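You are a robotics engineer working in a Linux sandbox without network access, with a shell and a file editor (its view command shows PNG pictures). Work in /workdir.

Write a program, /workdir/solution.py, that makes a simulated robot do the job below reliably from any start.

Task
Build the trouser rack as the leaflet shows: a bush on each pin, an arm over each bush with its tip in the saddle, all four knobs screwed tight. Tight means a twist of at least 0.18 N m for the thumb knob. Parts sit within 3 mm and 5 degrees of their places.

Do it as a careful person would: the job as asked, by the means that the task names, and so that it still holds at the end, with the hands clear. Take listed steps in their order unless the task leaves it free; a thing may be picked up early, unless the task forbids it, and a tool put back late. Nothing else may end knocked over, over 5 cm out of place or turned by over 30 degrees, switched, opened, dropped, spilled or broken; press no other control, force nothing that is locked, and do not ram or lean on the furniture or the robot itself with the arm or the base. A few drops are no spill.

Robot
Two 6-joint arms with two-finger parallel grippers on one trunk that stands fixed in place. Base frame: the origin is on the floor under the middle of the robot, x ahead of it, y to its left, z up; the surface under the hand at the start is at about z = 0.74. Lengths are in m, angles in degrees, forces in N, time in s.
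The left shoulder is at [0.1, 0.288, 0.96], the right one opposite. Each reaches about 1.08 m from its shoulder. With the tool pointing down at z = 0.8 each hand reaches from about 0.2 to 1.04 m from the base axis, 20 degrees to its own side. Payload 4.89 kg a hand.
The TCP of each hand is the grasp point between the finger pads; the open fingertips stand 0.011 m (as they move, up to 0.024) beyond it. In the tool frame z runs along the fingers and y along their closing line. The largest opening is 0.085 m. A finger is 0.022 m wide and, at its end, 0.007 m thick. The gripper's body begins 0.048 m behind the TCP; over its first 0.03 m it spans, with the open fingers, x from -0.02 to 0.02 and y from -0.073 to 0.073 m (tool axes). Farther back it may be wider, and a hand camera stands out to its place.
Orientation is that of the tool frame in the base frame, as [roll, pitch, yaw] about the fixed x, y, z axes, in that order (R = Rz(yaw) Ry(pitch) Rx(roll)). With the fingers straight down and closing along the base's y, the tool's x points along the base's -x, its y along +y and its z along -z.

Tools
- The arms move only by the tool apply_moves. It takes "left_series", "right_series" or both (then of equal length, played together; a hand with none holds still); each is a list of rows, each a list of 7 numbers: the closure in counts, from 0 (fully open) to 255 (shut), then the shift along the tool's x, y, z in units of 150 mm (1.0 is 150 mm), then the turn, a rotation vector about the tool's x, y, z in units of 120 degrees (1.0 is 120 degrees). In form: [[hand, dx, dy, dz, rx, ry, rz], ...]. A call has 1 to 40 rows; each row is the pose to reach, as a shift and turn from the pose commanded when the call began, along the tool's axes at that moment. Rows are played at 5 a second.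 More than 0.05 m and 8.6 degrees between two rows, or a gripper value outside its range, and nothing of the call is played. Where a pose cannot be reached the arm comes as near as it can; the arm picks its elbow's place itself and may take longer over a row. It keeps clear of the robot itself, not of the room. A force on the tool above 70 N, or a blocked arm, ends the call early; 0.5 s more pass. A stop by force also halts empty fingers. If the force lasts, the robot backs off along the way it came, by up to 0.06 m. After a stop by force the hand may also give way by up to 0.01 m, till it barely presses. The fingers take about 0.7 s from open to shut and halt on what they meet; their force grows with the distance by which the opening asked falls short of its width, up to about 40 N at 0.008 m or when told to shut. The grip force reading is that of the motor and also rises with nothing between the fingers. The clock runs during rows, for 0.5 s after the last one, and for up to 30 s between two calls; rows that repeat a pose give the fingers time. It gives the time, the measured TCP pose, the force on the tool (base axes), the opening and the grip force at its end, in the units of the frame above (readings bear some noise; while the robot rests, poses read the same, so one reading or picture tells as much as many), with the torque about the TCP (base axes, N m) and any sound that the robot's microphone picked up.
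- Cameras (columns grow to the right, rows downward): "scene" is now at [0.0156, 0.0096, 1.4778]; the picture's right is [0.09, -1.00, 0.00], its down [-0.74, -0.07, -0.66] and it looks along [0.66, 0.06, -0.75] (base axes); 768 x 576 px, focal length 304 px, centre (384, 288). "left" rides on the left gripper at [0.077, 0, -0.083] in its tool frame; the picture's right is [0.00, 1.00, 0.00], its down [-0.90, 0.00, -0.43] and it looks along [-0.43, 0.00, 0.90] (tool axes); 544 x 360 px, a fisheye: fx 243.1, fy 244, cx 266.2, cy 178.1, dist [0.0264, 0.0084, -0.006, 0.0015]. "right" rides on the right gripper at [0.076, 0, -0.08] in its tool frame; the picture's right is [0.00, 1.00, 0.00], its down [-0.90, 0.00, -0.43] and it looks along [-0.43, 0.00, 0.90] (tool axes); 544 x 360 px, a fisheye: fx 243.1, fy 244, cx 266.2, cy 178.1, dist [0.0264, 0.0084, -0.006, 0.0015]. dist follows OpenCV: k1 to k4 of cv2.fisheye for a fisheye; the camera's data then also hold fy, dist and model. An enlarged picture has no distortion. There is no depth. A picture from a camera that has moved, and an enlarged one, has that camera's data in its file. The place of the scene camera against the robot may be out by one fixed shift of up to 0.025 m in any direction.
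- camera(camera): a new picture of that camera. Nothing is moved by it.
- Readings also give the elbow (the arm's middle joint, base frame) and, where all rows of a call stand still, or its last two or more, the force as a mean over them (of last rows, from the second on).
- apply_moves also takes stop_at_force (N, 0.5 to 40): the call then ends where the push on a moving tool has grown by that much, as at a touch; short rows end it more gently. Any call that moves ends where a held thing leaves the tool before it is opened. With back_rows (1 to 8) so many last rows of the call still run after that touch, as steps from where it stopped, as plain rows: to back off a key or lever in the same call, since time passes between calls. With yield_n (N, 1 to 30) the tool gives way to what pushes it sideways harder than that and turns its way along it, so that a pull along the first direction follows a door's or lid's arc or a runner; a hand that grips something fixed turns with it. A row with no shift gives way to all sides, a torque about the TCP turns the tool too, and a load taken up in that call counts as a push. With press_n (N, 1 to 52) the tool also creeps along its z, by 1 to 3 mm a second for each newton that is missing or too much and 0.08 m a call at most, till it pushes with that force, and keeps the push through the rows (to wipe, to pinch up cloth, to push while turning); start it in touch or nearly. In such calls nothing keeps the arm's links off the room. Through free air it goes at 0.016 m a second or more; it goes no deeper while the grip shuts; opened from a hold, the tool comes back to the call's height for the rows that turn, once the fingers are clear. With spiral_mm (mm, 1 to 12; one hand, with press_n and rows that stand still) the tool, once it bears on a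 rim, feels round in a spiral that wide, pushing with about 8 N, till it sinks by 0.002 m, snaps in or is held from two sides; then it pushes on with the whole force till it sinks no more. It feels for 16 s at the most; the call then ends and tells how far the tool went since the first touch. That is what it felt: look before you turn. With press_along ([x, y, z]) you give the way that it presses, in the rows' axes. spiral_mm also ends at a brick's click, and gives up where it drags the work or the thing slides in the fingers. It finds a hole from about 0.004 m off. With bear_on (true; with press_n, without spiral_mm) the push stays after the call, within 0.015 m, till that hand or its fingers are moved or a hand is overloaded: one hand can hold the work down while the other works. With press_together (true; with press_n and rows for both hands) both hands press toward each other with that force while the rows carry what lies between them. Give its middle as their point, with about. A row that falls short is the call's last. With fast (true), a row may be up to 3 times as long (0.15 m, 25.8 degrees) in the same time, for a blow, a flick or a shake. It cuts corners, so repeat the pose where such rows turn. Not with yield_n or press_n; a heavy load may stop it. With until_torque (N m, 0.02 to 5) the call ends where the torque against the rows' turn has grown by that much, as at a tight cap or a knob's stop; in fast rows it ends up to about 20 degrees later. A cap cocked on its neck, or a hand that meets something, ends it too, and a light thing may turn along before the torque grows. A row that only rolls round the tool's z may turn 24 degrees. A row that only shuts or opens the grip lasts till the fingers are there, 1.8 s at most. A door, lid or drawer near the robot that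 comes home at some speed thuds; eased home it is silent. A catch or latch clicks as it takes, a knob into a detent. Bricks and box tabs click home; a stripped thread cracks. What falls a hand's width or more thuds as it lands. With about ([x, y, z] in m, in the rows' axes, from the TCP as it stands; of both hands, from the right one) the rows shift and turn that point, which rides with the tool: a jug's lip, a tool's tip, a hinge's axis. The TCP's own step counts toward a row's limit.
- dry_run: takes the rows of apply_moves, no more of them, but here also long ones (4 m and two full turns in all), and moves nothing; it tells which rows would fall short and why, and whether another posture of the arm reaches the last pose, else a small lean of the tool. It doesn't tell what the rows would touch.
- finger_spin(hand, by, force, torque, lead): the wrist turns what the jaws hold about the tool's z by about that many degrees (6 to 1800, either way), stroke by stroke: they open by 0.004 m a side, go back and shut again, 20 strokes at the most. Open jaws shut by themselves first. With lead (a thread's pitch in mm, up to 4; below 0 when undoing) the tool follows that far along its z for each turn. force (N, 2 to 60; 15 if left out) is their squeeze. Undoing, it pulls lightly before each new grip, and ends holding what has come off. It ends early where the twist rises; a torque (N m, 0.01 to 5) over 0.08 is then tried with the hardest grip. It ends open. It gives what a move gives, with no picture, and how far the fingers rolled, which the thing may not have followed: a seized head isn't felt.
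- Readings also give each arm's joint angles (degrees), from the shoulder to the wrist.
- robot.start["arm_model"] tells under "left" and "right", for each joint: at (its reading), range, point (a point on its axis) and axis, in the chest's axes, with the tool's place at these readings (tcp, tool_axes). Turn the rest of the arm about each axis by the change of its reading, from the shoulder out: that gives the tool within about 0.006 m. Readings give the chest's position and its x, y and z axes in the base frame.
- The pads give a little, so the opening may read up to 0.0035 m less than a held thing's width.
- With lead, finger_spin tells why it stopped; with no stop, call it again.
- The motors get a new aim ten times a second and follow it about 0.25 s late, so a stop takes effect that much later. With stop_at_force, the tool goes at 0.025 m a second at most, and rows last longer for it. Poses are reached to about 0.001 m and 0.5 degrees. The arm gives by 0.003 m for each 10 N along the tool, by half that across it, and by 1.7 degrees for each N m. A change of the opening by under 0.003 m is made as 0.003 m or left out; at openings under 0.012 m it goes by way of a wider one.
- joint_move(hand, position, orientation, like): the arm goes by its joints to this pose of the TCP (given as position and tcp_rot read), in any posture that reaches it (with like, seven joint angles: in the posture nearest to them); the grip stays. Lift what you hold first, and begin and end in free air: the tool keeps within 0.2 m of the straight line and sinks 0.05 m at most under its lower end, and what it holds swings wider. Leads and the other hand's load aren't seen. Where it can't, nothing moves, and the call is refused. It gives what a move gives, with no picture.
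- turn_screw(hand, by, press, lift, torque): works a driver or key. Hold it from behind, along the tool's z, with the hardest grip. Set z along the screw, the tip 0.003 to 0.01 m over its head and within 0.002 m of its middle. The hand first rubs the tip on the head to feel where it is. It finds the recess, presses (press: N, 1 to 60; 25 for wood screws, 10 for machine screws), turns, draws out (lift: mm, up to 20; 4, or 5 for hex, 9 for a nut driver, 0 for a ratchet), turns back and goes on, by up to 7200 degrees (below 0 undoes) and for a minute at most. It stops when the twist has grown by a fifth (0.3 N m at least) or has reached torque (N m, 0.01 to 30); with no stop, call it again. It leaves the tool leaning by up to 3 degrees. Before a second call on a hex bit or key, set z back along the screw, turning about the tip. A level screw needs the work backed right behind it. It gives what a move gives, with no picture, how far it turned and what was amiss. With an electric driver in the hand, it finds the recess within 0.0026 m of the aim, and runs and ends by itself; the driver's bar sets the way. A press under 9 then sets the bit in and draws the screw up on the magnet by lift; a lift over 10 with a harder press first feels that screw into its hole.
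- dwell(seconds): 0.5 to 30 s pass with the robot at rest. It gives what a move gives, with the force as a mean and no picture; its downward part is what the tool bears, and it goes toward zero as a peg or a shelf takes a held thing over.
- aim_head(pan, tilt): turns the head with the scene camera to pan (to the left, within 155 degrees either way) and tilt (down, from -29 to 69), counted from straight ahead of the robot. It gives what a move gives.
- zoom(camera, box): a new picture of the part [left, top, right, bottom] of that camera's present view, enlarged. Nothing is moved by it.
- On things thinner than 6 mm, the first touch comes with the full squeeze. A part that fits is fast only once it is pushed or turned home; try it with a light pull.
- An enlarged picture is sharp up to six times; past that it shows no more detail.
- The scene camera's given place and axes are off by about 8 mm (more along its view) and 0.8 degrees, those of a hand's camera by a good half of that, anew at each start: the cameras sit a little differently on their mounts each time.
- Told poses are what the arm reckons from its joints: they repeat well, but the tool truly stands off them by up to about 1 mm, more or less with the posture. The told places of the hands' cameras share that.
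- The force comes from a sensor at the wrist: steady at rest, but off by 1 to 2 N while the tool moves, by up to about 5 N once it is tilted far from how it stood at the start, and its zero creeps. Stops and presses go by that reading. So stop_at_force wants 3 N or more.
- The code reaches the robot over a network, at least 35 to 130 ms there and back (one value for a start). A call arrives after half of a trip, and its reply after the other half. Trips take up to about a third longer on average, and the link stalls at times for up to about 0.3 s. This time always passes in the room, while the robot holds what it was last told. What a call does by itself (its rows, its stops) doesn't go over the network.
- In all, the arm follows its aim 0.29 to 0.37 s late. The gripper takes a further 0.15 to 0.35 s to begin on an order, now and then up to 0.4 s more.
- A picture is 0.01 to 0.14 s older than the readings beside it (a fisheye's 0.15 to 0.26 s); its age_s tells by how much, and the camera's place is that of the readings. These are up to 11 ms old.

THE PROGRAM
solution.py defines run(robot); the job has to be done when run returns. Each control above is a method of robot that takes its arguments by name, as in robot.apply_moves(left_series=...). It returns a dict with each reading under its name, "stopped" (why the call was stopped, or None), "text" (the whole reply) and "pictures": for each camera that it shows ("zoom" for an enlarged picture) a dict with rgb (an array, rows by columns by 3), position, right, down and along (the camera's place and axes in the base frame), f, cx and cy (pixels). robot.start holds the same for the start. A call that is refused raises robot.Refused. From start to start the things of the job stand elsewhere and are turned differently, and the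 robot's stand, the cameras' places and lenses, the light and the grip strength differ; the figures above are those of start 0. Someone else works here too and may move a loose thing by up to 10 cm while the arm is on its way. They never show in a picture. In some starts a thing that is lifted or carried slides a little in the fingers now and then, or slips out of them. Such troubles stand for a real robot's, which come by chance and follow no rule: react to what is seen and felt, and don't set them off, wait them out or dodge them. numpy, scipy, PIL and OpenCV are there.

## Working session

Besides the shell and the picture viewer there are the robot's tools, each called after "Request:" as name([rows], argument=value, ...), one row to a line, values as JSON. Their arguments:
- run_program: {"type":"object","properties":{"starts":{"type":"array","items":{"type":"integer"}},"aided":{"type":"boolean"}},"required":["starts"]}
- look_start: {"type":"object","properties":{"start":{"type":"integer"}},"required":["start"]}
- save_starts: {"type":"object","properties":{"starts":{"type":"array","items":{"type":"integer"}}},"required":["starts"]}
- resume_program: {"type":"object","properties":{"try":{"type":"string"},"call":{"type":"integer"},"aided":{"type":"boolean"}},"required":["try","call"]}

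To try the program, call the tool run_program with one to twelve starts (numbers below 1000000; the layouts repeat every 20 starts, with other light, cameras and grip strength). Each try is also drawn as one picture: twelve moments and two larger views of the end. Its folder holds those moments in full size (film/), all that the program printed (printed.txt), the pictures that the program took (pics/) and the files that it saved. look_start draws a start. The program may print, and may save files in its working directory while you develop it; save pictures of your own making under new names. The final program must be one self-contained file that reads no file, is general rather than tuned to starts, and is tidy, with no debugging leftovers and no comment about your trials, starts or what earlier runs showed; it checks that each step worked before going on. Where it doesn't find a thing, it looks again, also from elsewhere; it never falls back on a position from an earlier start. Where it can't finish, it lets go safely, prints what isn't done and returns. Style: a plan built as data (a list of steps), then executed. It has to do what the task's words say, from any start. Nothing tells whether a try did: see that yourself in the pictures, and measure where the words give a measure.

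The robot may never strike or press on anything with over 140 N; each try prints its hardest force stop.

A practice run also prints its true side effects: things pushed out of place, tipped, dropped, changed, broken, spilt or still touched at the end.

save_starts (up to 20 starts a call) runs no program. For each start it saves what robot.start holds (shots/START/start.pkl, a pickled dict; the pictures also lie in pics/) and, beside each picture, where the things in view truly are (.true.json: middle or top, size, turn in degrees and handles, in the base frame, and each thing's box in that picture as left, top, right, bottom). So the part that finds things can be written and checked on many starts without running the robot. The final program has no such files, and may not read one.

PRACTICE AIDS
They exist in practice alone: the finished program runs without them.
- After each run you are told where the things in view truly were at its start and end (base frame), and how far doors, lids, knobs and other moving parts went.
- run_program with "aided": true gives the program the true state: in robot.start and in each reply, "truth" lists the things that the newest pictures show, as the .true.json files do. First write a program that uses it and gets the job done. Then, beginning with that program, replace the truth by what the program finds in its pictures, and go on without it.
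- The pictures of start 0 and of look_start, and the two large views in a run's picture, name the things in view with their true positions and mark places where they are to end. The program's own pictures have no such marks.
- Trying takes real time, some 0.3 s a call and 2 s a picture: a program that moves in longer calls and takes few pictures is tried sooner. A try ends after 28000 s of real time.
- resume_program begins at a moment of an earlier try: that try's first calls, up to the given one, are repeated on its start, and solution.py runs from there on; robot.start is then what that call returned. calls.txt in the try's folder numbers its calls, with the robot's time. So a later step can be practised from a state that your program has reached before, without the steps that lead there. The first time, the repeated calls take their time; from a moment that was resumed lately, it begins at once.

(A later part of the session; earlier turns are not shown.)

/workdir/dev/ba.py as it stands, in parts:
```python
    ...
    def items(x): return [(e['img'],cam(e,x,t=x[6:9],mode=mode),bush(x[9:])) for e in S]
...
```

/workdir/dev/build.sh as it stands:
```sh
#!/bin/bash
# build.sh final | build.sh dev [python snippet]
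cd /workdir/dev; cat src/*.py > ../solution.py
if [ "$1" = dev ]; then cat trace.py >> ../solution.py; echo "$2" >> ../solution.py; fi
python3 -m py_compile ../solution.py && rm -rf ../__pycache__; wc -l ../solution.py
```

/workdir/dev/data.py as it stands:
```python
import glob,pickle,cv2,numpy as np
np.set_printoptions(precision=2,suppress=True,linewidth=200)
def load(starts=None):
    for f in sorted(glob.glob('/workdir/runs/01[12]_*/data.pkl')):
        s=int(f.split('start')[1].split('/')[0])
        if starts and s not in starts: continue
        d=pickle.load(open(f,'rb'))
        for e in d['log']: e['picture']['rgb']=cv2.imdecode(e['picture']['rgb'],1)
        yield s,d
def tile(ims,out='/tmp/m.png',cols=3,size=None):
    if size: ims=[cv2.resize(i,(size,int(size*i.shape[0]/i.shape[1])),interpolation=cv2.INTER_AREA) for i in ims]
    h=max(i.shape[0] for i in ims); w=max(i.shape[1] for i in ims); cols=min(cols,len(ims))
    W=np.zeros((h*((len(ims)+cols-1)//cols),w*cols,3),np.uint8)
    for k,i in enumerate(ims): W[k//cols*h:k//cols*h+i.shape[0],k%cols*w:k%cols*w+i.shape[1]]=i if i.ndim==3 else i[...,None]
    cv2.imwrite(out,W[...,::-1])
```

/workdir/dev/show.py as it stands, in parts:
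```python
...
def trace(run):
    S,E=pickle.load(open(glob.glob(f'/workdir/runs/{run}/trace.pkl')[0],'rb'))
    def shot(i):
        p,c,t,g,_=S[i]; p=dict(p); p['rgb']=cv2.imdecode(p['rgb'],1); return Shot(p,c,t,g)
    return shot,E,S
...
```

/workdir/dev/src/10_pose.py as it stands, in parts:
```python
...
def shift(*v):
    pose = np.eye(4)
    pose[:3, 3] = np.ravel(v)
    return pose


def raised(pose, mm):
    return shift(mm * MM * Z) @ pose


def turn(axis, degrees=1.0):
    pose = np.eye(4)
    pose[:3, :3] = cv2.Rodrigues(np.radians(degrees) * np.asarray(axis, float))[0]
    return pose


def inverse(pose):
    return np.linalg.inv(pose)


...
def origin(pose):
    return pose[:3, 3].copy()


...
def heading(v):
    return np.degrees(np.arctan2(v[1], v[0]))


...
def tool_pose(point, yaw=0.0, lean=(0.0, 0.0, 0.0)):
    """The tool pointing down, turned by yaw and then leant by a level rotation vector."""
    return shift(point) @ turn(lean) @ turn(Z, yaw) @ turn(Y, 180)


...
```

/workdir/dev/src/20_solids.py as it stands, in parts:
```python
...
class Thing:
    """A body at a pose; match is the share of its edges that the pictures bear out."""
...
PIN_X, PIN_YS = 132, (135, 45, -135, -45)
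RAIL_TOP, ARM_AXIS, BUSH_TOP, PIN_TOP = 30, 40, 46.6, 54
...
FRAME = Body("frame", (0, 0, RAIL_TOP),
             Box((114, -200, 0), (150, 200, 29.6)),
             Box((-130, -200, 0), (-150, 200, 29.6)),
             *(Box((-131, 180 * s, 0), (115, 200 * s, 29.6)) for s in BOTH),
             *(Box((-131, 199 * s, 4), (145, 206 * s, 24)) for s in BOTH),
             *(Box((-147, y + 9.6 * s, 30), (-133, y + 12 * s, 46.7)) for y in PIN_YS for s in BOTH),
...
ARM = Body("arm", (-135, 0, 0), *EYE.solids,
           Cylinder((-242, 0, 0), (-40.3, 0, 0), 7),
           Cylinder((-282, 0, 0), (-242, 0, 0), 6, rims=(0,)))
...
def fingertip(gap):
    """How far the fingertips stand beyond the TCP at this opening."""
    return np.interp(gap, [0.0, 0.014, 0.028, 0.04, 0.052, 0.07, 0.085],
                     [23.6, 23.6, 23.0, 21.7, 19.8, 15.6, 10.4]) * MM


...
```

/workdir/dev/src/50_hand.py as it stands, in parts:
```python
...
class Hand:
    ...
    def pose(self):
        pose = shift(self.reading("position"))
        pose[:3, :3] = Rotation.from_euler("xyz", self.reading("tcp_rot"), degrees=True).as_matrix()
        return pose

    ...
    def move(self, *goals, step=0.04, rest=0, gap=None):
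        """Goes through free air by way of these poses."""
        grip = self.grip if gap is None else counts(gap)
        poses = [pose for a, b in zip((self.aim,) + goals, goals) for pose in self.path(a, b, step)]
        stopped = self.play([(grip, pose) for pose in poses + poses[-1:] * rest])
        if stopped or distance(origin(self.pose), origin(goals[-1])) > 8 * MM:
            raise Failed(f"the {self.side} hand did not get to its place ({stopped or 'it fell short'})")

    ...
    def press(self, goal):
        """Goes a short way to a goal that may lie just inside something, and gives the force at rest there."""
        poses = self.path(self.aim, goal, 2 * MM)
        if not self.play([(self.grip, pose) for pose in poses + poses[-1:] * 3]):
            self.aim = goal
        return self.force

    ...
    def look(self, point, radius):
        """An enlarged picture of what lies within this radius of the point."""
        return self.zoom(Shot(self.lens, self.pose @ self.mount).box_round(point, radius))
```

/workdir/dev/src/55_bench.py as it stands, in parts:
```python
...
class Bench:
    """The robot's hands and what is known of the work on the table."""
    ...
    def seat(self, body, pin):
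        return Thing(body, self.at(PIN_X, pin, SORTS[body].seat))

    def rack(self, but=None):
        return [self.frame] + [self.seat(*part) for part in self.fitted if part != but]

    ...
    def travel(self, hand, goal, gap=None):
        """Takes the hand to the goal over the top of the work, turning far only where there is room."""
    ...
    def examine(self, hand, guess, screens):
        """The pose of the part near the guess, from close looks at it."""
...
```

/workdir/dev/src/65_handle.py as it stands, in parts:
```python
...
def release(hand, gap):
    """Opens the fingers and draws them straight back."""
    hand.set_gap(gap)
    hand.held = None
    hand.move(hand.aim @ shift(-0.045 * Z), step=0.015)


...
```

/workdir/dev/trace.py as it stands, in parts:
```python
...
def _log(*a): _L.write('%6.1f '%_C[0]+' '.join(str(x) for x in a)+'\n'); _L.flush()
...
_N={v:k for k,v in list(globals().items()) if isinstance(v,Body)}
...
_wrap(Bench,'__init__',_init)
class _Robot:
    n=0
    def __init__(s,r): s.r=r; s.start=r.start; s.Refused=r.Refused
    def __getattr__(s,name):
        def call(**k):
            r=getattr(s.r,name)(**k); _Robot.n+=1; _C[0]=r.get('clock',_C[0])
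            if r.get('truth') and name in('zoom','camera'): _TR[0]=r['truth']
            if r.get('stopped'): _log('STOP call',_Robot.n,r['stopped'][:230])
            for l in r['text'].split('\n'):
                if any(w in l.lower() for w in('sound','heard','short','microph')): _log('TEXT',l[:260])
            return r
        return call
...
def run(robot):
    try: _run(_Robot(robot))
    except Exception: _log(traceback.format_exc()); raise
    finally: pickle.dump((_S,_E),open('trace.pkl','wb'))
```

```bash
cd /workdir; cat solution.py | tail -60; ls runs | tail -20; ls runs/013_start3; cat dev/show.py dev/lib.py; cat runs/013_start3/log.txt | head -150
```

```text
        """Goes through free air by way of these poses."""
        grip = self.grip if gap is None else counts(gap)
        poses = [pose for a, b in zip((self.aim,) + goals, goals) for pose in self.path(a, b, step)]
        stopped = self.play([(grip, pose) for pose in poses + poses[-1:] * rest])
        if stopped or distance(origin(self.pose), origin(goals[-1])) > 8 * MM:
            raise Failed(f"the {self.side} hand did not get to its place ({stopped or 'it fell short'})")

    def feel(self, goal, force):
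        """Goes slowly toward the goal and tells whether it met something on the way."""
        poses = self.path(self.aim, goal, 4 * MM)
        return bool(self.play([(self.grip, pose) for pose in poses], stop_at_force=force))

    def press(self, goal):
        """Goes a short way to a goal that may lie just inside something, and gives the force at rest there."""
        poses = self.path(self.aim, goal, 2 * MM)
        if not self.play([(self.grip, pose) for pose in poses + poses[-1:] * 3]):
            self.aim = goal
        return self.force

    def roll(self, rows, **options):
        """Plays (closure, degrees about the tool's z, way along it) rows and tells whether they were stopped."""
        series = [[float(grip), 0.0, 0.0, float(way / 0.15), 0.0, 0.0, float(degrees / 120)]
                  for grip, degrees, way in rows]
        self.reply = self.robot.apply_moves(**{f"{self.side}_series": series}, **options)
        self.grip, degrees, way = rows[-1]
        self.track(self.aim @ shift(way * Z) @ turn(Z, degrees))
        return bool(self.reply["stopped"])

    def steady_torque(self):
        """The mean of a few readings of the torque about the vertical."""
        readings = [self.torque]
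        for _ in range(3):
            self.reply = self.robot.dwell(seconds=0.5)
            readings.append(self.torque)
        return float(np.mean(readings))

    def set_gap(self, gap):
        self.play([(counts(gap), self.aim)])

    def zoom(self, box):
        picture = self.robot.zoom(camera=self.side, box=[int(v) for v in box])["pictures"]["zoom"]
        return Shot(picture, self.pose @ self.mount, self.pose, self.gap)

    def look(self, point, radius):
        """An enlarged picture of what lies within this radius of the point."""
        return self.zoom(Shot(self.lens, self.pose @ self.mount).box_round(point, radius))


def run(robot):
    np.set_printoptions(precision=1,suppress=True)
    robot.start['pictures']=robot.camera(camera='left')['pictures']
    h=Hand(robot,'left'); h.grip=SHUT; top=shift(0,0,-.0025)@h.pose
    f0=h.press(raised(top,2)); out=open('log.txt','w'); print(h.reply['left_ft_torque'],file=out)
    def go(x,y,d):
        f=h.press(shift(x*MM,y*MM,-d*MM)@top)-f0; print((x,y,d),(h.pose-top)[:3,3]*1000,f,h.reply['left_ft_torque'],file=out,flush=True); return f
    for d in (4,7):
        for x,y in ((1.5,0),(0,0),(3,0),(1.5,1.3),(1.5,-1.3),(1.5,0)): go(x,y,d)
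    for d in (8,9,10,11,13,14,15,16):
        if go(1.5,0,d)[2]>4: break
    h.look(place(h.pose,[-.055,0,.014]),.03)
005_start0
006_start0
007_start0
008_start0
009_start0
010_start0
011_start4
012_start1
012_start13
012_start14
012_start17
012_start5
012_start7
012_start8
012_start9
013_start3
013_start7
014_start3
015_start3
016_start3
calls.txt
film
film.png
log.txt
pics
printed.txt
solution.py
trace.pkl
"""show.py run items...   item: 12 = event #12 (overlay), s12 = shot 12"""
from lib import *
import sys
def trace(run):
    S,E=pickle.load(open(glob.glob(f'/workdir/runs/{run}/trace.pkl')[0],'rb'))
    def shot(i):
        p,c,t,g,_=S[i]; p=dict(p); p['rgb']=cv2.imdecode(p['rgb'],1); return Shot(p,c,t,g)
    return shot,E,S
if __name__=='__main__':
    ims=[]
    for a in sys.argv[1:]:
        if '_' in a: shot,E,S=trace(a)
        elif a[0]=='s': ims.append(shot(int(a[1:])).rgb.astype(np.uint8))
        elif a[0]=='t': ims+=[shot(i).rgb.astype(np.uint8) for i in range(len(S)) if abs(S[i][4]-float(a[1:]))<.4]
        else:
            n,i,j,b,P,m=E[int(a)]; ims+=[draw(shot(k),[Thing(globals()[b],P)]) for k in range(i,j)]
    tile(ims,cols=4,size=400 if len(ims)>3 else None)
import os; os.environ['OMP_NUM_THREADS']=os.environ['OPENBLAS_NUM_THREADS']='1'
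from data import *
import time
for _f in sorted(glob.glob('/workdir/dev/src/*.py')): exec(compile(open(_f).read(),_f,'exec'))
def draw(shot,things,screens=(),grain=0.2):
    im=shot.rgb.astype(np.uint8).copy()
    for t in things:
        for o in outlines(t,[shot],grain,screens):
            w,s=o.nearest_edges()
            for p,a,b in zip(shot.project(o.points),w,s): cv2.circle(im,(int(p[0]*16),int(p[1]*16)),26,(0,255,0) if abs(a)<1 and b>.4 else (255,0,0),-1,cv2.LINE_AA,4)
    return im
def six(T): return np.r_[origin(T)*1000,Rotation.from_matrix(T[:3,:3]).as_rotvec(degrees=True)]
def mk(e,mount=None):
    if e['tool'] is None: return Shot(e['picture'],told_pose(e['picture']))
    return Shot(e['picture'],e['tool']@mount,e['tool'],e['gap'])
M0=shift(0.0768,0,-0.0833); M0[:3,:3]=Rotation.from_matrix(np.array([[0,1,0],[-0.9026,0,-0.4305],[-0.4305,0,0.9026]]).T).as_matrix()
def true_frame(d):
    fr=[t for t in d['things'] if t['name']=='rack frame'][0]; return shift(*fr['centre'][:2],0.748)@turn(Z,fr['yaw']+90)
def dm(M): return np.r_[(origin(M)-origin(M0))*1000,six(M@inverse(M0))[3:]]
   7.8 carry_out ===== spot the frame True [451.5   1.5 748.   -0.   -0.   -1.4] 0.33 real 9 call 4
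  16.9 carry_out ===== see the right hand's fingers True [-2.45 -4.5  -1.78 -0.    0.   -0.  ] real 16 call 6
  26.7 carry_out ===== see the left hand's fingers True [ 3.45  0.21 -1.83 -0.    0.    0.  ] real 23 call 9
  32.9 carry_out ===== find the frame True [526.3  10.1 748.    0.   -0.    0.1] 0.44 real 29 call 13
  39.6 survey s4 b[-154  235]0.84 b[-108  252]0.75 a[ 16 314]0.99 a[ 13 382]0.98 k[ 59 254]1.19 k[ -1 265]1.10
  48.8 examine #0 bush [-155.5  235.2    0.8] tilt 0.3 hd 0.1 m 0.50 | truth d[ 0.2 -0.1 -0.2] t0
  48.8 choose [-155.4  235.4   29.8] yaw 0 lean [-0.  0.] room 6.8 floor 6.2
  56.7 feel False F [ 0.  -0.2  0.3] err [ 0.2 -0.3  0.3]
  60.0 gauge #1 [ 0.05 -0.04 29.05] axis [ 0.4 -0.3 -0.2] gap 13.7 m 0.74 | truth d[ 0.4  0.7 -0.1] t0
  60.0 choose [132.3 135.1  59. ] yaw -15 lean [-0.  0.] room 6.5 floor 36.1
  67.0 sight #2 pin [132.03 135.     0.  ] m 0.42 frame [525.41  10.   748.41   0.14]
  69.6 gauge #3 [ 0.05 -0.03 29.05] axis [ 0.4 -0.3 -0.2] gap 13.7 m 0.76 | truth d[-0.1  0.  -0.5] t0
  73.4 press F [-0.4  0.   0.1] err [-0.09 -0.34  0.34]
  75.3 feel False F [-0.1 -0.1  2.2] err [-0.4 -0.2  0.7]
  75.3 slide_on True free [-0.1  0.2  0.1]
  85.4 examine #4 bush [131.4 134.3  31.2] tilt 0.3 hd -0.0 m 0.52 | truth d[-0.6 -0.4  0.6] t0
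  85.4 carry_out ===== put the bush on the outer left pin True  real 89 call 44
  90.8 survey s16 b[-106  252]0.75 a[ 16 314]0.99 a[ 15 382]0.98 k[ 61 254]1.18 k[  0 265]1.11
  99.8 examine #5 bush [-106.5  252.3    0.8] tilt 0.4 hd 44.9 m 0.46 | truth d[0.3 0.1 0.2] t0
  99.8 choose [-106.5  252.5   29.8] yaw -0 lean [-0. -0.] room 17.9 floor 6.1
 107.3 feel False F [0.2 0.1 0.6] err [-0.5 -0.2  0. ]
 110.8 gauge #6 [-0.39 -0.04 29.22] axis [ 0.1 -0.1 44.9] gap 13.7 m 0.74 | truth d[ 0.   0.8 -0.6] t0
 110.8 choose [131.7  45.2  59.2] yaw -15 lean [-0.  0.] room 6.8 floor 36.4
 117.9 sight #7 pin [132.02  45.01   0.  ] m 0.50 frame [525.34   9.99 748.55   0.14]
 120.2 gauge #8 [-0.45 -0.04 29.29] axis [ 0.1 -0.1 44.9] gap 13.7 m 0.76 | truth d[ 0.5  0.3 -0.8] t0
 124.0 press F [0.  0.  0.5] err [-0.09 -0.01 -0.44]
 126.0 feel False F [0.6 0.  1.9] err [ 0.2 -0.3  0.5]
 126.0 slide_on True free [ 0.2 -0.2  0.6]
 136.2 examine #9 bush [132.4  44.5  30. ] tilt 0.4 hd -0.0 m 0.48 | truth d[ 0.6 -0.2 -0.4] t0
 136.2 carry_out ===== put the bush on the inner left pin True  real 142 call 75
 147.5 survey s28 b[-155 -269]0.82 b[  13 -429]0.75 a[  13 -381]0.99 a[ -23 -314]0.99 k[  79 -424]1.15 k[ -22 -250]1.09
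 157.0 examine #10 bush [-156.5 -267.8   -0.5] tilt 0.4 hd 0.0 m 0.40 | truth d[-0.5 -1.2 -0.9] t0
 157.0 choose [-156.4 -267.7   28.5] yaw 0 lean [-0.  0.] room 9.4 floor 6.1
 164.5 feel False F [ 0.4 -0.2  0.9] err [-0.1 -0.2 -0. ]
 167.8 gauge #11 [-0.75 -0.06 28.78] axis [0. 0. 0.] gap 13.7 m 0.79 | truth d[ 0.2 -0.4 -1.1] t0
 167.8 choose [ 131.3 -135.1   58.8] yaw 15 lean [0. 0.] room 6.4 floor 36.0
 175.0 sight #12 pin [ 132.02 -134.99   -0.  ] m 0.55 frame [524.71   8.43 747.9    0.14]
 177.4 gauge #13 [-0.69 -0.09 28.67] axis [0.1 0.  0. ] gap 13.7 m 0.82 | truth d[-0.1 -0.9 -1.6] t0
 181.2 press F [0.2 0.  0.3] err [ 0.07  0.34 -0.37]
 183.1 feel False F [0.1 0.2 1.4] err [0.2 0.2 0.9]
 183.1 slide_on True free [ 0.6 -0.4  0.2]
 193.1 examine #14 bush [ 131.5 -135.2   30.5] tilt 0.4 hd 0.1 m 0.63 | truth d[-0.4 -1.4 -0.6] t0
 193.1 carry_out ===== put the bush on the outer right pin True  real 200 call 107
 198.4 survey s40 b[  13 -427]0.75 a[  13 -379]0.99 a[ -22 -313]0.99 k[  80 -423]1.16 k[ -22 -248]1.13
 207.4 examine #15 bush [  15.6 -428.8   -0.5] tilt 0.4 hd -44.8 m 0.45 | truth d[-0.6 -1.3 -1.6] t0
 207.4 choose [  15.8 -428.6   28.5] yaw -15 lean [-0.  0.] room 13.7 floor 6.1
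 214.6 feel False F [0.2 0.1 0.4] err [-0.2  0.4 -0.1]
 217.9 gauge #16 [-0.45 -0.07 28.07] axis [ -0.4  -0.1 -30.1] gap 14.0 m 0.69 | truth d[-0.5 -1.  -0.8] t0
 217.9 choose [131.4 -45.1  58.1] yaw 15 lean [ 0. -0.] room 5.6 floor 35.2
 226.2 sight #17 pin [132.01 -45.    -0.  ] m 0.57 frame [525.31   8.38 747.58   0.14]
 228.5 gauge #18 [-0.5  -0.06 28.14] axis [ -0.3  -0.1 -30.1] gap 14.0 m 0.71 | truth d[ 0.1 -1.2 -1. ] t0
 232.3 press F [ 0.2 -0.2  0.2] err [ 0.93 -0.01 -0.01]
 234.3 feel False F [0.1 0.7 2.5] err [ 0.4 -0.   0.9]
 234.3 slide_on True free [0.2 0.2 0.1]
 244.5 examine #19 bush [131.8 -45.5  30.9] tilt 0.4 hd -0.0 m 0.56 | truth d[ 0.3 -1.7 -0.5] t0
 244.5 carry_out ===== put the bush on the inner right pin True  real 258 call 138
 265.7 carry_out ===== true up the right camera True [-1.99 -4.5  -2.21 -0.3  -0.31 -0.05] real 277 call 148
 294.1 carry_out ===== true up the left camera True [ 3.24  0.26 -1.57 -0.25 -0.03 -0.15] real 300 call 159
 300.7 survey s62 a[ 16 317]0.99 a[ 13 383]0.98 k[ 61 256]1.17 k[  0 268]1.09
 308.9 examine #20 arm [135.6 317.1  15.6] tilt 0.1 hd 0.8 m 0.61 | truth d[ 0.1 -1.   0.9] t0
 308.9 choose [ 80.5 316.5  29.1] yaw 1 lean [ 0. -0.] room 21.8 floor 6.0
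 315.4 feel False F [0.1 0.4 0. ] err [-0.3 -0.1  0. ]
 318.8 gauge #21 [-56.12   0.28  14.41] axis [1.1 0.  0.1] gap 13.2 m 0.66 | truth d[ 1.1 -0.2 -2.2] t0
 318.8 choose [ 76.2 134.9  55.5] yaw -0 lean [0. 1.] room 22.0 floor 32.3
 325.4 sight #22 bush [132.03  44.53  30.  ] m 0.45 frame [526.17  10.8  747.85   0.14]
 331.7 sight #23 bush [131.62 134.55  30.  ] m 0.48 frame [525.49  10.6  748.74   0.14]
 334.1 gauge #24 [-56.62   0.27  14.69] axis [0.9 0.1 0.2] gap 13.2 m 0.65 | truth d[ 1.7 -0.  -2.6] t1
 338.1 press F [ 0.   0.4 -0.6] err [0.2  0.33 0.68]
 339.7 STOP call 188 stopped in row 3 (left hand): the force on the tool changed by as much as was asked; the commanded pose now lies on the row's line, as far along as the tool got
 339.7 feel True F [ 1.4  0.1 -1.1] err [0.5 0.3 4.7]
 339.7 slide_on False free [ 0.3  0.7 -1.2]
 342.5 gauge #25 [-56.56   0.12  12.54] axis [ 3.  -0.3  0. ] gap 13.2 m 0.63 | truth d[ 2.3 -0.3 -1.6] t1
 346.5 press F [ 3.2  0.  -0.1] err [ 0.36 -0.2   0.12]
 348.0 STOP call 195 stopped in row 3 (left hand): the force on the tool changed by as much as was asked; the commanded pose now lies on the row's line, as far along as the tool got
 348.0 feel True F [ 0.6 -0.1 -0.3] err [0.1 0.3 4.4]
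 348.0 slide_on False free [ 3.1  0.2 -0.3]
 350.9 gauge #26 [-56.05   0.17   9.87] axis [ 5.3 -1.2  0.1] gap 13.2 m 0.66 | truth d[ 2.1  0.5 -1.9] t3
 354.9 press F [ 0.2  0.4 -0.8] err [0.23 0.17 0.06]
 356.4 STOP call 202 stopped in row 3 (left hand): the force on the tool changed by as much as was asked; the commanded pose now lies on the row's line, as far along as the tool got
 356.4 feel True F [-0.2  0.6  0.5] err [0.6 0.1 4.1]
 356.4 slide_on False free [ 0.4  0.6 -1.1]
 359.5 gauge #27 [-55.75   0.11   7.2 ] axis [ 7.7 -2.5 -0. ] gap 13.2 m 0.69 | truth d[ 2.2 -0.  -1.5] t6
 363.5 press F [ 3.2  0.8 -0.1] err [ 0.6  -0.33  0.53]
 365.0 STOP call 209 stopped in row 3 (left hand): the force on the tool changed by as much as was asked; the commanded pose now lies on the row's line, as far along as the tool got
 365.0 feel True F [ 1.3  0.4 -1.4] err [0.4 0.2 4.5]
 365.0 slide_on False free [ 2.4  0.7 -0.5]
 367.9 gauge #28 [-55.53   0.19   5.11] axis [ 9.7 -4.7  0.1] gap 13.2 m 0.74 | truth d[ 1.8 -0.1 -1.8] t8
 372.1 press F [ 2.9  0.2 -0.7] err [0.31 0.03 0.17]
 373.6 STOP call 216 stopped in row 3 (left hand): the force on the tool changed by as much as was asked; the commanded pose now lies on the row's line, as far along as the tool got
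 373.6 feel True F [0.4 0.5 1.1] err [-0.  -0.4  3.8]
 373.6 slide_on False free [ 2.6  0.2 -0.7]
 376.6 gauge #29 [-56.04   0.37   5.76] axis [  8.8 -12.2   0.3] gap 13.2 m 0.75 | truth d[ 1.9  0.  -2.3] t14
 380.8 press F [2.5 2.8 0.6] err [0.48 0.22 0.06]
 382.3 STOP call 223 stopped in row 3 (left hand): the force on the tool changed by as much as was asked; the commanded pose now lies on the row's line, as far along as the tool got
 382.3 feel True F [ 0.8  1.2 -1.1] err [0.3 0.  4.7]
 382.3 slide_on False free [ 2.2  1.4 -0.4]
 385.4 gauge #30 [-55.61   0.27   5.2 ] axis [  8.9 -14.4   0.1] gap 12.9 m 0.76 | truth d[ 1.5 -0.1 -1.9] t16
 389.8 press F [ 0.   0.2 -0.8] err [-0.08 -0.29 -0.15]
 391.3 STOP call 230 stopped in row 3 (left hand): the force on the tool changed by as much as was asked; the commanded pose now lies on the row's line, as far along as the tool got
 391.3 feel True F [-0.2  0.8 -0.6] err [-0.1 -0.1  4. ]
 391.3 slide_on False free [ 0.   0.6 -0.9]
 394.5 gauge #31 [-55.49   0.31   4.73] axis [  9.2 -15.2   0.2] gap 12.9 m 0.77 | truth d[ 1.6 -0.1 -1.8] t17
 398.9 press F [4.7 0.3 0.5] err [0.97 0.35 0.66]
 400.2 feel False F [-1.   1.3  6.4] err [0.7 0.1 3.7]
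 400.2 slide_on False free [2.5 0.7 0.2]
 403.5 gauge #32 [-55.52   0.4    5.01] axis [  8.8 -15.4   0.3] gap 12.9 m 0.75 | truth d[ 1.9  0.7 -2.2] t17
 407.9 press F [ 1.4 -0.1  2.2] err [ 0.37 -0.19  0.48]
 409.4 press F [ 2.  -0.6  1.8] err [0.25 0.12 0.18]
 411.0 STOP call 245 stopped in row 3 (left hand): the force on the tool changed by as much as was asked; the commanded pose now lies on the row's line, as far along as the tool got
 411.0 feel True F [0.6 0.3 1. ] err [ 0.2 -0.1  3.6]
 411.0 slide_on False free [ 0.6  2.  -0.2]
 414.2 gauge #33 [-55.47   0.24   4.88] axis [  8.6 -14.1   0.1] gap 12.9 m 0.75 | truth d[ 1.6 -0.3 -1.8] t16
 418.6 press F [-0.4  3.6  0.1] err [ 0.39  0.44 -0.14]
 420.1 STOP call 252 stopped in row 3 (left hand): the force on the tool changed by as much as was asked; the commanded pose now lies on the row's line, as far along as the tool got
 420.1 feel True F [-0.7  2.6  0.2] err [0.7 0.5 4.8]
 420.1 slide_on False free [ 0.   1.  -0.5]
 421.7 PRINT Trying to put the arm on the outer left pin: the arm does not go on its pin
 421.7 choose [77.9 93.1 49. ] yaw -1 lean [-14.   9.] room 26.9 floor 20.8
 426.3 STOP call 255 stopped in row 8 (left hand): the force on the tool changed by as much as was asked; the commanded pose now lies on the row's line, as far along as the tool got
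 426.3 feel True F [-0.2  0.7 -1. ] err [ 0.1 -0.7  7.9]
 429.2 put_down arm [132.1  89.1  43.8] tilt 0.0 hd 0.4 m 0.75 | truth d[  1.7 -45.  -11.4] t16
 433.5 examine #34 arm [131.4  89.9  46.2] tilt 2.6 hd 1.1 m 0.63 | truth d[1.2 0.3 0.3] t2
 433.5 choose [75.9 89.4 57.5] yaw 1 lean [ 0. -2.] room 27.4 floor 34.1
 439.8 feel False F [ 0.   0.4 -0.4] err [ 0.1  0.  -0.4]
 443.2 gauge #35 [-55.39   0.19  13.53] axis [ 1.  -0.7  0.1] gap 13.2 m 0.61 | truth d[ 1.5  0.3 -2.2] t2
 443.2 choose [ 76.9 135.   54.5] yaw 1 lean [-1.  1.] room 21.3 floor 31.1
 447.9 sight #36 bush [132.41  44.54  30.  ] m 0.63 frame [524.5    9.8  749.01   0.58]
 454.2 PRINT Trying to put the arm on the outer left pin: the pin is not where the frame was last seen
 454.2 choose [76.9 90.  50.5] yaw 1 lean [-1.  1.] room 26.5 floor 27.1
 458.9 STOP call 278 stopped in row 8 (left hand): the force on the tool changed by as much as was asked; the commanded pose now lies on the row's line, as far along as the tool got
 458.9 feel True F [0.7 0.8 1. ] err [ 0.5 -0.4  6.3]
 461.8 put_down arm [132.5  89.5  42.2] tilt 0.0 hd 0.5 m 0.61 | truth d[ -0.9  14.5 -55.8] t1
 485.9 examine #37 arm [129.2  89.1  47.6] tilt 2.5 hd 0.6 m 0.59 | truth d[0.8 0.3 1.1] t2
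 485.9 choose [73.7 88.8 58.9] yaw 1 lean [ 0. -2.] room 30.0 floor 35.5
 492.1 feel False F [-0.1  0.8 -0.1] err [-0.2  0.2  0.1]
 495.4 gauge #38 [-56.2    0.11  14.38] axis [ 1.3 -1.  -0. ] gap 13.7 m 0.63 | truth d[ 1.1 -0.1 -2.2] t2
 495.4 choose [ 76.1 135.1  55.6] yaw 0 lean [-1.  1.] room 21.8 floor 32.0
 500.1 sight #39 bush [132.41  44.52  30.  ] m 0.57 frame [524.78  10.36 749.     0.29]
 506.4 PRINT Trying to put the arm on the outer left pin: the pin is not where the frame was last seen
 506.4 choose [76.1 90.1 51.6] yaw 0 lean [-1.  1.] room 27.4 floor 28.0
 511.1 STOP call 308 stopped in row 8 (left hand): the force on the tool changed by as much as was asked; the commanded pose now lies on the row's line, as far along as the tool got
 511.1 feel True F [-0.1  0.2  0.6] err [ 0.1 -0.1  6.4]
 514.1 put_down arm [132.2  89.6  42.3] tilt 0.0 hd 0.0 m 0.63 | truth d[ -0.5  14.7 -53.7] t1
 538.7 examine #40 arm [130.6  89.6  46.9] tilt 2.7 hd 0.3 m 0.58 | truth d[1.2 0.7 0.3] t3
 538.7 choose [75.1 89.6 58.2] yaw 0 lean [ 0. -2.] room 28.6 floor 34.8
 545.2 feel False F [-0.2  0.6 -0.4] err [-0.3  0.1  0.2]
 548.4 gauge #41 [-55.92   0.08  14.42] axis [ 0.8 -1.4 -0. ] gap 13.7 m 0.63 | truth d[ 1.5  0.7 -1.9] t3
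 548.4 choose [ 76.3 135.3  55.2] yaw 0 lean [-1.  1.] room 21.5 floor 31.5
 553.1 sight #42 bush [132.43  44.48  30.  ] m 0.51 frame [524.92  10.35 748.72   0.29]
 559.4 PRINT Trying to put the arm on the outer left pin: the pin is not where the frame was last seen
```

View /workdir/start0/pics/000_scene.png

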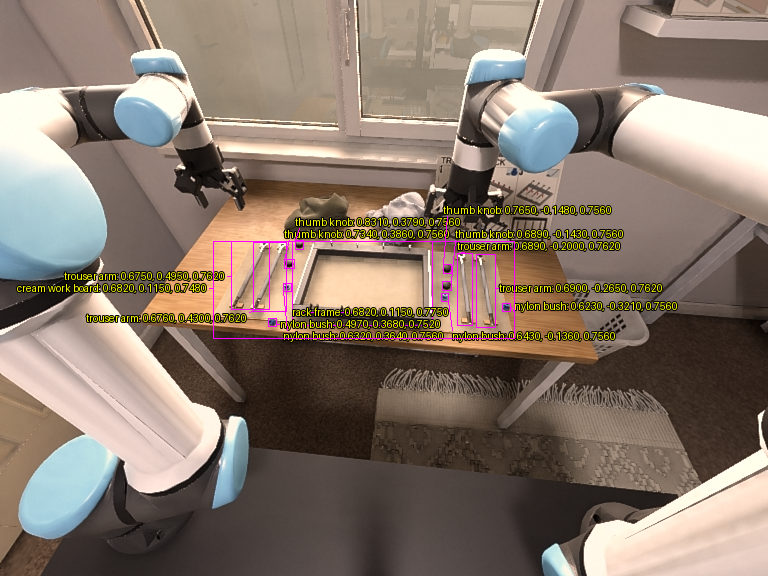

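```bash
cd /workdir; cat runs/016_start3/log.txt; sed -n 180,192p runs/013_start3/calls.txt | cut -c1-200; cat runs/006_start0/printed.txt | cut -c1-220 | head -60; cat dev/data.py
```

```text
[-0.04, -0.03, 0.01]
(1.5, 0, 4) [ 1.2 -0.1 -4.2] [-0.2 -0.2  0. ] [0.0, -0.05, 0.0]
(0, 0, 4) [ 0.3 -0.2 -4.4] [-0.4  0.   0. ] [-0.04, -0.08, 0.0]
(3, 0, 4) [ 3.1 -0.4 -4.6] [-0.8  0.2  0. ] [-0.07, -0.13, -0.01]
(1.5, 1.3, 4) [ 1.2  0.9 -4.2] [0.  0.4 0. ] [-0.08, -0.04, 0.0]
(1.5, -1.3, 4) [ 1.4 -0.7 -4.3] [-0.7  2.5 -0.2] [0.0, -0.1, 0.13]
(1.5, 0, 4) [ 1.4 -0.6 -4.4] [-0.7  1.2  0.3] [-0.06, -0.09, 0.05]
(1.5, 0, 7) [ 1.2 -0.6 -6.1] [-1.   0.6  2.7] [-0.09, -0.23, 0.03]
(0, 0, 7) [ 0.4 -0.6 -6.6] [1.6 1.  3.2] [-0.09, -0.32, 0.03]
(3, 0, 7) [ 1.7 -0.3 -6.6] [-3.2  0.7  2.3] [-0.1, -0.22, 0.04]
(1.5, 1.3, 7) [ 1.7  0.6 -6.8] [-0.6 -0.1  0.8] [-0.04, -0.16, -0.01]
(1.5, -1.3, 7) [ 1.3 -0.9 -6.5] [-0.7  3.1  1.2] [0.04, -0.13, 0.08]
(1.5, 0, 7) [ 1.4 -0.7 -6.7] [-1.   1.3  2.8] [-0.04, -0.28, 0.06]
(1.5, 0, 8) [ 1.4 -0.6 -6.8] [-0.9  1.4  3.3] [-0.09, -0.27, 0.01]
(1.5, 0, 9) [ 1.3 -0.2 -7.1] [-1.3  1.4  5.5] [-0.05, -0.25, -0.04]
180 329.1 s zoom
181 331.7 s apply_moves
182 331.7 s zoom
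183 334.1 s apply_moves
184 334.2 s zoom
185 334.3 s zoom
186 336.2 s apply_moves
187 338.1 s apply_moves
188 339.7 s apply_moves
189 341.2 s apply_moves
190 342.5 s apply_moves
191 342.6 s zoom
192 342.7 s zoom
at 8.2 [-44.9 250.7  28.9] [-179.6, -0.1, -179.3] F [-0.3, 0.9, 0.2] T [-0.12, -0.05, -0.01] 0.0318 0.2 None []
shut 9.9 [-44.9 250.5  28.9] [-179.7, 0.4, -179.3] F [-0.3, 0.7, 0.0] T [-0.11, -0.05, 0.0] 0.0141 39.4 None []
up 11.1 [-44.8 250.5  98.6] [-179.7, 0.4, -179.3] F [-0.1, 1.2, -0.5] T [-0.18, -0.04, -0.04] 0.0141 40.0 None []
over 15.7 [132.  134.   86.6] [179.9, 0.0, -178.8] F [-0.4, 1.2, 0.6] T [-0.18, -0.03, 0.01] 0.0141 40.1 None []
down 17.9 [132.2 134.8  58.9] [179.9, 0.0, -178.8] F [0.6, 1.1, 1.0] T [-0.17, 0.05, 0.01] 0.0141 39.6 stopped in row 1 (left hand): the force on the tool changed by as much as was asked; the commanded pose now lies on t
open 19.2 [132.1 134.7  58.9] [179.9, 0.0, -178.8] F [0.8, 0.9, 0.6] T [-0.13, 0.11, 0.01] 0.0314 0.1 None []
    bush [131.1 134.3  37.5] -88.0 0
at 26.8 [ 79.4 316.2  27.5] [-180.0, 0.1, -178.8] F [0.2, 1.4, 0.1] T [-0.19, 0.02, -0.01] 0.0314 0.1 None []
shut 28.4 [ 79.5 316.2  27.5] [-180.0, 0.1, -178.8] F [0.3, 1.3, 0.7] T [-0.15, 0.06, 0.01] 0.0137 39.7 None []
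up 30.1 [ 79.  316.   97.4] [-180.0, 0.2, -178.8] F [0.0, 0.5, -0.9] T [-0.08, -0.07, -0.02] 0.0133 39.7 None []
over 33.1 [ 77.2 135.   78.1] [179.8, -0.1, -178.8] F [0.0, 0.6, -0.8] T [-0.11, -0.07, 0.02] 0.0133 39.8 None []
    arm [ -2.9 135.   64.5] -89.0 1
over 35.0 [ 77.7 134.5  67.2] [179.8, 0.1, -178.8] F [0.1, 1.2, -0.2] T [-0.18, -0.06, 0.0] 0.0133 39.7 None []
down 36.6 [ 77.  134.9  53.5] [179.9, 0.1, -178.8] F [0.5, 1.3, 1.2] T [-0.26, -0.08, -0.01] 0.0133 39.3 stopped in row 1 (left hand): the force on the tool changed by as much as was asked; the commanded pose now lies on
spiral 54.0 [ 72.6 136.   51.3] [179.9, -0.2, -177.2] F [-0.4, 2.7, 9.2] T [-0.24, 0.12, -0.54] 0.0137 40.1 None ['the left tool went since the first touch: [-0.0043, 0.0011, -0.002]']
open 56.2 [ 72.6 136.1  51.3] [-180.0, -0.2, -177.6] F [0.5, 1.3, 0.6] T [-0.17, 0.03, 0.0] 0.0318 0.1 None []
    arm [ -6.9 135.1  39.5] -88.0 0
at 63.8 [ 55.7 270.3  25.4] [-179.8, 0.0, -179.1] F [0.9, 0.5, 0.9] T [-0.09, 0.12, 0.01] 0.0488 0.0 None []
shut 65.2 [ 56.2 270.2  25.5] [-179.8, 0.0, -179.1] F [-0.4, 1.4, 0.6] T [-0.2, -0.07, 0.0] 0.0278 39.7 None []
up 66.3 [ 56.3 270.5  95.2] [-179.8, 0.0, -179.1] F [0.5, 1.1, -0.2] T [-0.16, 0.07, -0.02] 0.0278 40.0 None []
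over 68.8 [132.3 135.   84. ] [-180.0, -0.2, -179.0] F [0.0, 0.8, 0.7] T [-0.13, 0.0, -0.01] 0.0278 40.7 None []
down 70.1 [132.4 134.9  78.7] [-180.0, -0.1, -178.9] F [0.4, 1.1, 1.5] T [-0.19, 0.07, -0.01] 0.0278 39.5 stopped in row 1 (left hand): the force on the tool changed by as much as was asked; the commanded pose now lies o
spin 123.7 [131.4 134.4  77.3] [-179.3, 0.1, -178.5] F [0.3, 1.1, 0.3] T [-0.16, 0.04, -0.01] 0.0414 0.0 None ['fingers rolled: 720.0', 'strokes: 6']
    knob [131.1 134.3  59.5] 162.0 0
spin 192.2 [132.1 134.1  74.1] [-180.0, 0.4, 31.3] F [0.0, 1.0, 0.5] T [-0.15, -0.02, 0.0] 0.0411 0.0 None ['fingers rolled: 1050.0', 'strokes: 7']
    knob [131.1 133.3  56.5] -164.0 0
spin 257.4 [132.  133.6  72.3] [-179.5, 0.2, 31.0] F [0.4, 0.8, 0.0] T [-0.12, 0.04, 0.0] 0.0411 0.1 None ['fingers rolled: 900.0', 'strokes: 6']
    knob [132.1 133.3  54.5] 16.0 0
import glob,pickle,cv2,numpy as np
np.set_printoptions(precision=2,suppress=True,linewidth=200)
def load(starts=None):
    for f in sorted(glob.glob('/workdir/runs/01[12]_*/data.pkl')):
        s=int(f.split('start')[1].split('/')[0])
        if starts and s not in starts: continue
        d=pickle.load(open(f,'rb'))
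        for e in d['log']: e['picture']['rgb']=cv2.imdecode(e['picture']['rgb'],1)
        yield s,d
def tile(ims,out='/tmp/m.png',cols=3,size=None):
    if size: ims=[cv2.resize(i,(size,int(size*i.shape[0]/i.shape[1])),interpolation=cv2.INTER_AREA) for i in ims]
    h=max(i.shape[0] for i in ims); w=max(i.shape[1] for i in ims); cols=min(cols,len(ims))
    W=np.zeros((h*((len(ims)+cols-1)//cols),w*cols,3),np.uint8)
    for k,i in enumerate(ims): W[k//cols*h:k//cols*h+i.shape[0],k%cols*w:k%cols*w+i.shape[1]]=i if i.ndim==3 else i[...,None]
    cv2.imwrite(out,W[...,::-1])
```

```bash
cd /workdir/dev; python3 show.py 013_start3 20 21 22 23 24
```

```text
(no output)
```

View /tmp/m.png

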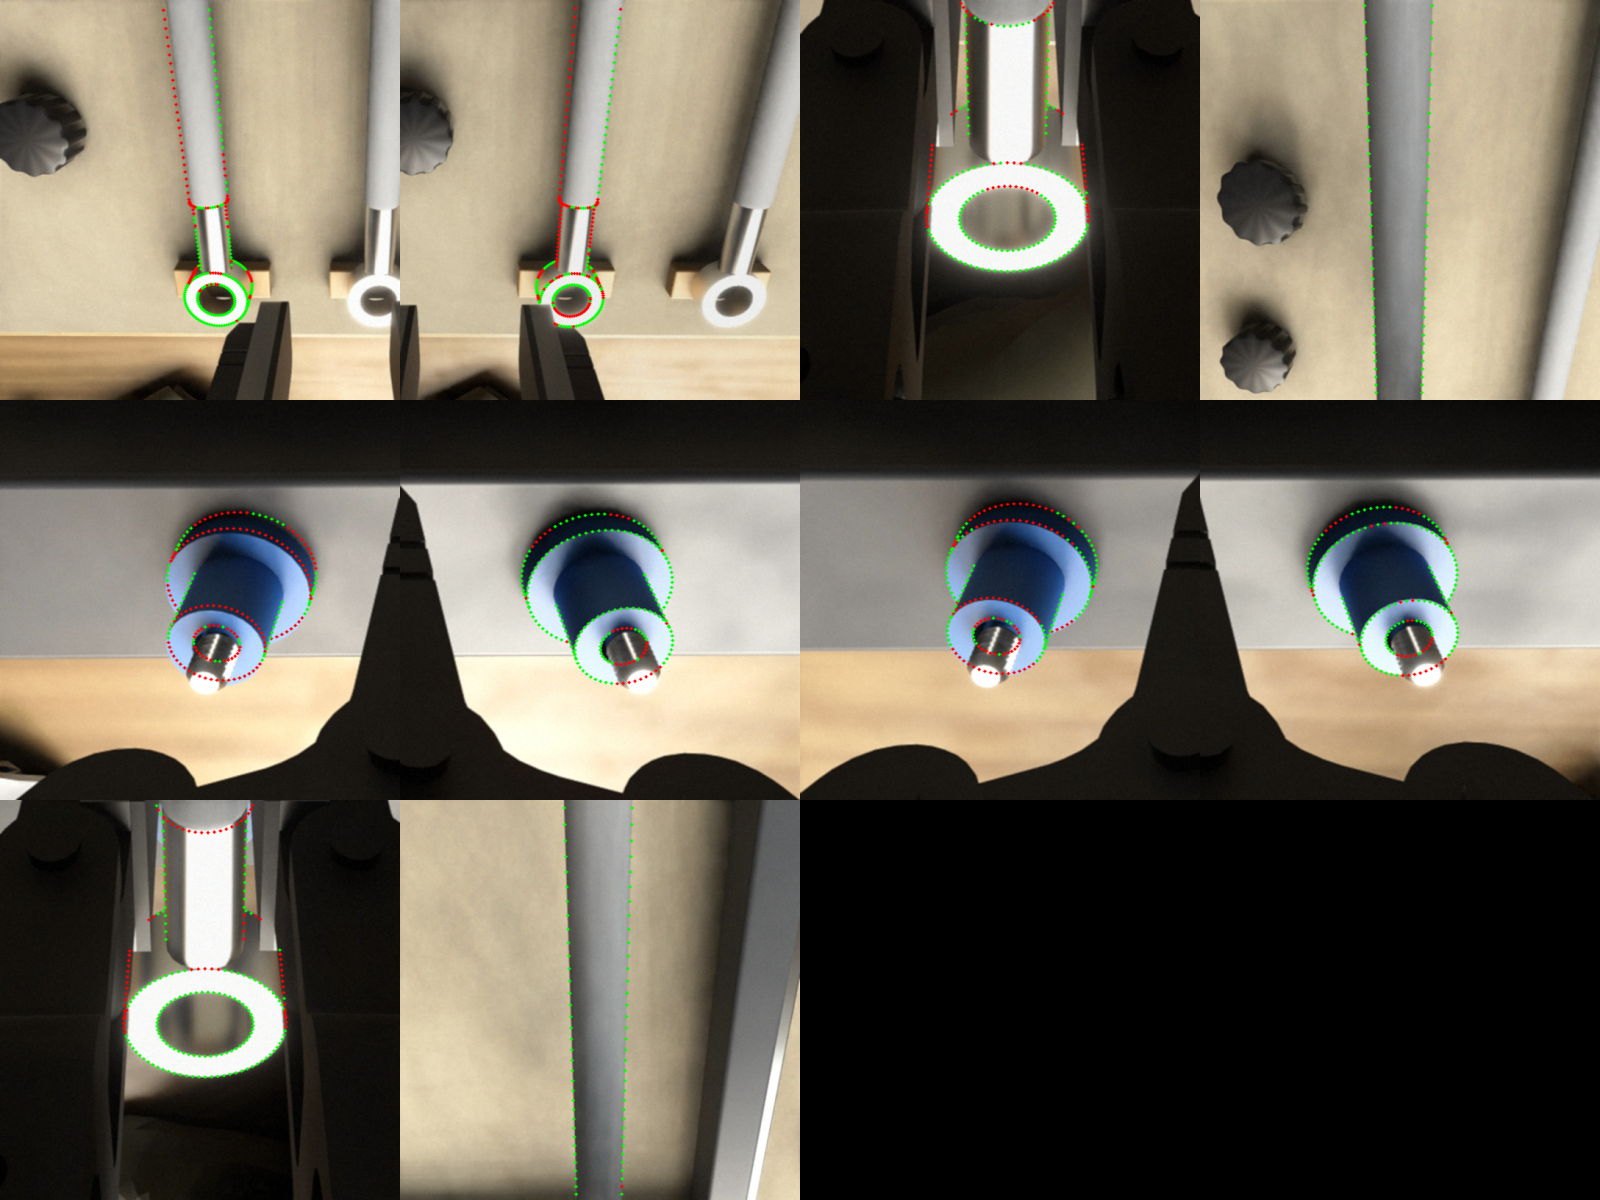

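```bash
cd /workdir/dev; python3 - <<'E'
s=open('trace.py').read()
s=s.replace("r=getattr(s.r,name)(**k); _Robot.n+=1;","_snap(); r=getattr(s.r,name)(**k); _Robot.n+=1;")
s=s.replace("class _Robot:","""_ST={}
def _snap():
    b=_B[0]
    if b: _ST[_Robot.n]=dict(frame=b.frame.pose.tolist(),fitted=[(_N[x],p) for x,p in b.fitted],hands={k:dict(mount=h.mount.tolist(),aim=h.aim.tolist(),grip=h.grip,held=h.held and (_N[h.held.body],h.held.pose.tolist())) for k,h in b.hands.items()})
def _restore(robot,st,n):
    robot=_Robot(robot); pics={}
    for side in ('left','right'): pics.update(robot.camera(camera=side)['pictures'])
    robot.start['pictures']=pics; b=Bench(robot); _Robot.n+=n
    b.frame=Thing(FRAME,np.array(st['frame'])); b.fitted=[(globals()[x],p) for x,p in st['fitted']]
    for k,v in st['hands'].items():
        h=b.hands[k]; h.mount=np.array(v['mount']); h.grip=v['grip']; h.held=v['held'] and Thing(globals()[v['held'][0]],np.array(v['held'][1]))
        if v.get('aim'): h.aim=np.array(v['aim']); h.samples=5
    return b
def _resumed(st,n,f):
    def run(robot):
        try: f(_restore(robot,st,n))
        except Exception: _log(traceback.format_exc()); raise
        finally: _dump()
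    return run
def _dump(): _snap(); pickle.dump((_S,_E),open('trace.pkl','wb')); pickle.dump(_ST,open('state.pkl','wb'))
class _Robot:""")
s=s.replace("finally: pickle.dump((_S,_E),open('trace.pkl','wb'))","finally: _dump()")
open('trace.py','w').write(s)
open('res.py','w').write('''"""res.py RUN CALL < snippet defining go(b)"""
import sys,pickle,subprocess
st=pickle.load(open(f'/workdir/runs/{sys.argv[1]}/state.pkl','rb'))[int(sys.argv[2])]
subprocess.run(['/workdir/dev/build.sh','dev',sys.stdin.read()+f'\\nrun=_resumed({st!r},{sys.argv[2]},go)\\n'])
''')
from show import *
shot,E,S=trace('013_start3')
n,i,j,b,P,m=E[24]; s=shot(i); M=inverse(s.tool)@s.camera
st=dict(frame=(shift(.52549,.0106,.74874)@turn(Z,.14)).tolist(),fitted=[('BUSH',p) for p in PIN_YS],hands=dict(left=dict(mount=M.tolist(),grip=255,held=('ARM',(inverse(s.tool)@P).tolist()))))
pickle.dump({186:st},open('/workdir/runs/013_start3/state.pkl','wb'))
E
python3 res.py 013_start3 186 <<'E'
def go(b):
    h=b.hands['left']; top=raised(h.pose,-2.5)
    for d in (2,4,5,6): h.press(raised(top,-d))
    release(h,0.026)
    b.examine(h,b.seat(ARM,135),b.rack())
    gap = 0.0155
    tool = tool_pose(origin(b.at(PIN_X, 135, ARM_AXIS + 6)) + fingertip(gap) * Z, heading(b.frame.pose[:3, 0]))
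    b.travel(h, raised(tool, 20), gap)
    for d in (12,10,9,8,7,6,5,4,3,2,1,0,-1,-2,-3):
        _log(d); f=h.press(raised(tool,d))
        if d in (9,6,3,0): h.look(origin(b.seat(ARM,135).pose),.03)
        if f[2]>25: break
    h.move(raised(tool, 30), step=0.015)
    b.examine(h,b.seat(ARM,135),b.rack())
E
```

```text
1437 ../solution.py
```

Request:
resume_program(try="013_start3", call=186, aided=true)

```text
start 3: the program ran to its end; ended at 383 s after 37 calls; force stops 0; side effects: none; picture: runs/017_start3/film.png
truly, at the start (base frame, m): rack frame middle [0.525, 0.01, 0.775], turned -90.0 degrees; nylon bush middle [0.37, 0.245, 0.756], turned 110.0 degrees; trouser arm middle [0.525, 0.325, 0.762], turned -90.0 degrees; nylon bush middle [0.418, 0.262, 0.756], turned -167.0 degrees; trouser arm middle [0.525, 0.39, 0.762], turned -90.0 degrees; nylon bush middle [0.37, -0.257, 0.756], turned -39.0 degrees; trouser arm middle [0.525, -0.305, 0.762], turned -90.0 degrees; nylon bush middle [0.542, -0.419, 0.756], turned -167.0 degrees; trouser arm middle [0.525, -0.37, 0.762], turned -90.0 degrees; thumb knob middle [0.534, 0.275, 0.756], turned 126.0 degrees; thumb knob middle [0.596, 0.264, 0.756], turned -171.0 degrees; thumb knob middle [0.514, -0.234, 0.756], turned -102.0 degrees; thumb knob middle [0.619, -0.414, 0.756], turned -29.0 degrees; cream work board middle [0.525, 0.01, 0.748], turned -90.0 degrees; white lounge t-shirt middle [0.838, -0.083, 0.784], its own corners (two of the hem, then the upper outer ends) [[0.932, -0.075, 0.743], [0.828, -0.101, 0.742], [0.919, 0.046, 0.752], [0.907, -0.142, 0.741]], the middle of its top edge [0.728, -0.051, 0.745], 12% lying open; rack leaflet middle [0.885, -0.424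, 0.873], turned -94.0 degrees
truly, at the end (base frame, m): rack frame middle [0.525, 0.01, 0.775], turned -90.0 degrees; nylon bush middle [0.656, 0.145, 0.786], turned 93.0 degrees; trouser arm middle [0.52, 0.145, 0.79], turned -90.0 degrees; nylon bush middle [0.657, 0.055, 0.786], turned 178.0 degrees; trouser arm middle [0.525, 0.39, 0.762], turned -90.0 degrees; nylon bush middle [0.657, -0.125, 0.786], turned -24.0 degrees; trouser arm middle [0.525, -0.305, 0.762], turned -90.0 degrees; nylon bush middle [0.657, -0.035, 0.786], turned -137.0 degrees; trouser arm middle [0.525, -0.37, 0.762], turned -90.0 degrees; thumb knob middle [0.534, 0.275, 0.756], turned 126.0 degrees; thumb knob middle [0.596, 0.264, 0.756], turned -171.0 degrees; thumb knob middle [0.514, -0.234, 0.756], turned -102.0 degrees; thumb knob middle [0.619, -0.414, 0.756], turned -29.0 degrees; cream work board middle [0.525, 0.01, 0.748], turned -90.0 degrees; olive lounge shorts middle [0.849, 0.234, 0.77], its own corners (two of the hem, then the upper outer ends) [[0.898, 0.226, 0.741], [0.894, 0.337, 0.741], [0.778, 0.359, 0.744], [0.752, 0.218, 0.743]], the middle of its top edge [0.826, 0.316, 0.741], 19% lying open; white lounge t-shirt middle [0.838, -0.083, 0.784], its own corners (two of the hem, then the upper outer ends) [[0.932, -0.075, 0.743], [0.828, -0.101, 0.742], [0.919, 0.046, 0.752], [0.907, -0.142, 0.741]], the middle of its top edge [0.728, -0.051, 0.745], 12% lying open
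```

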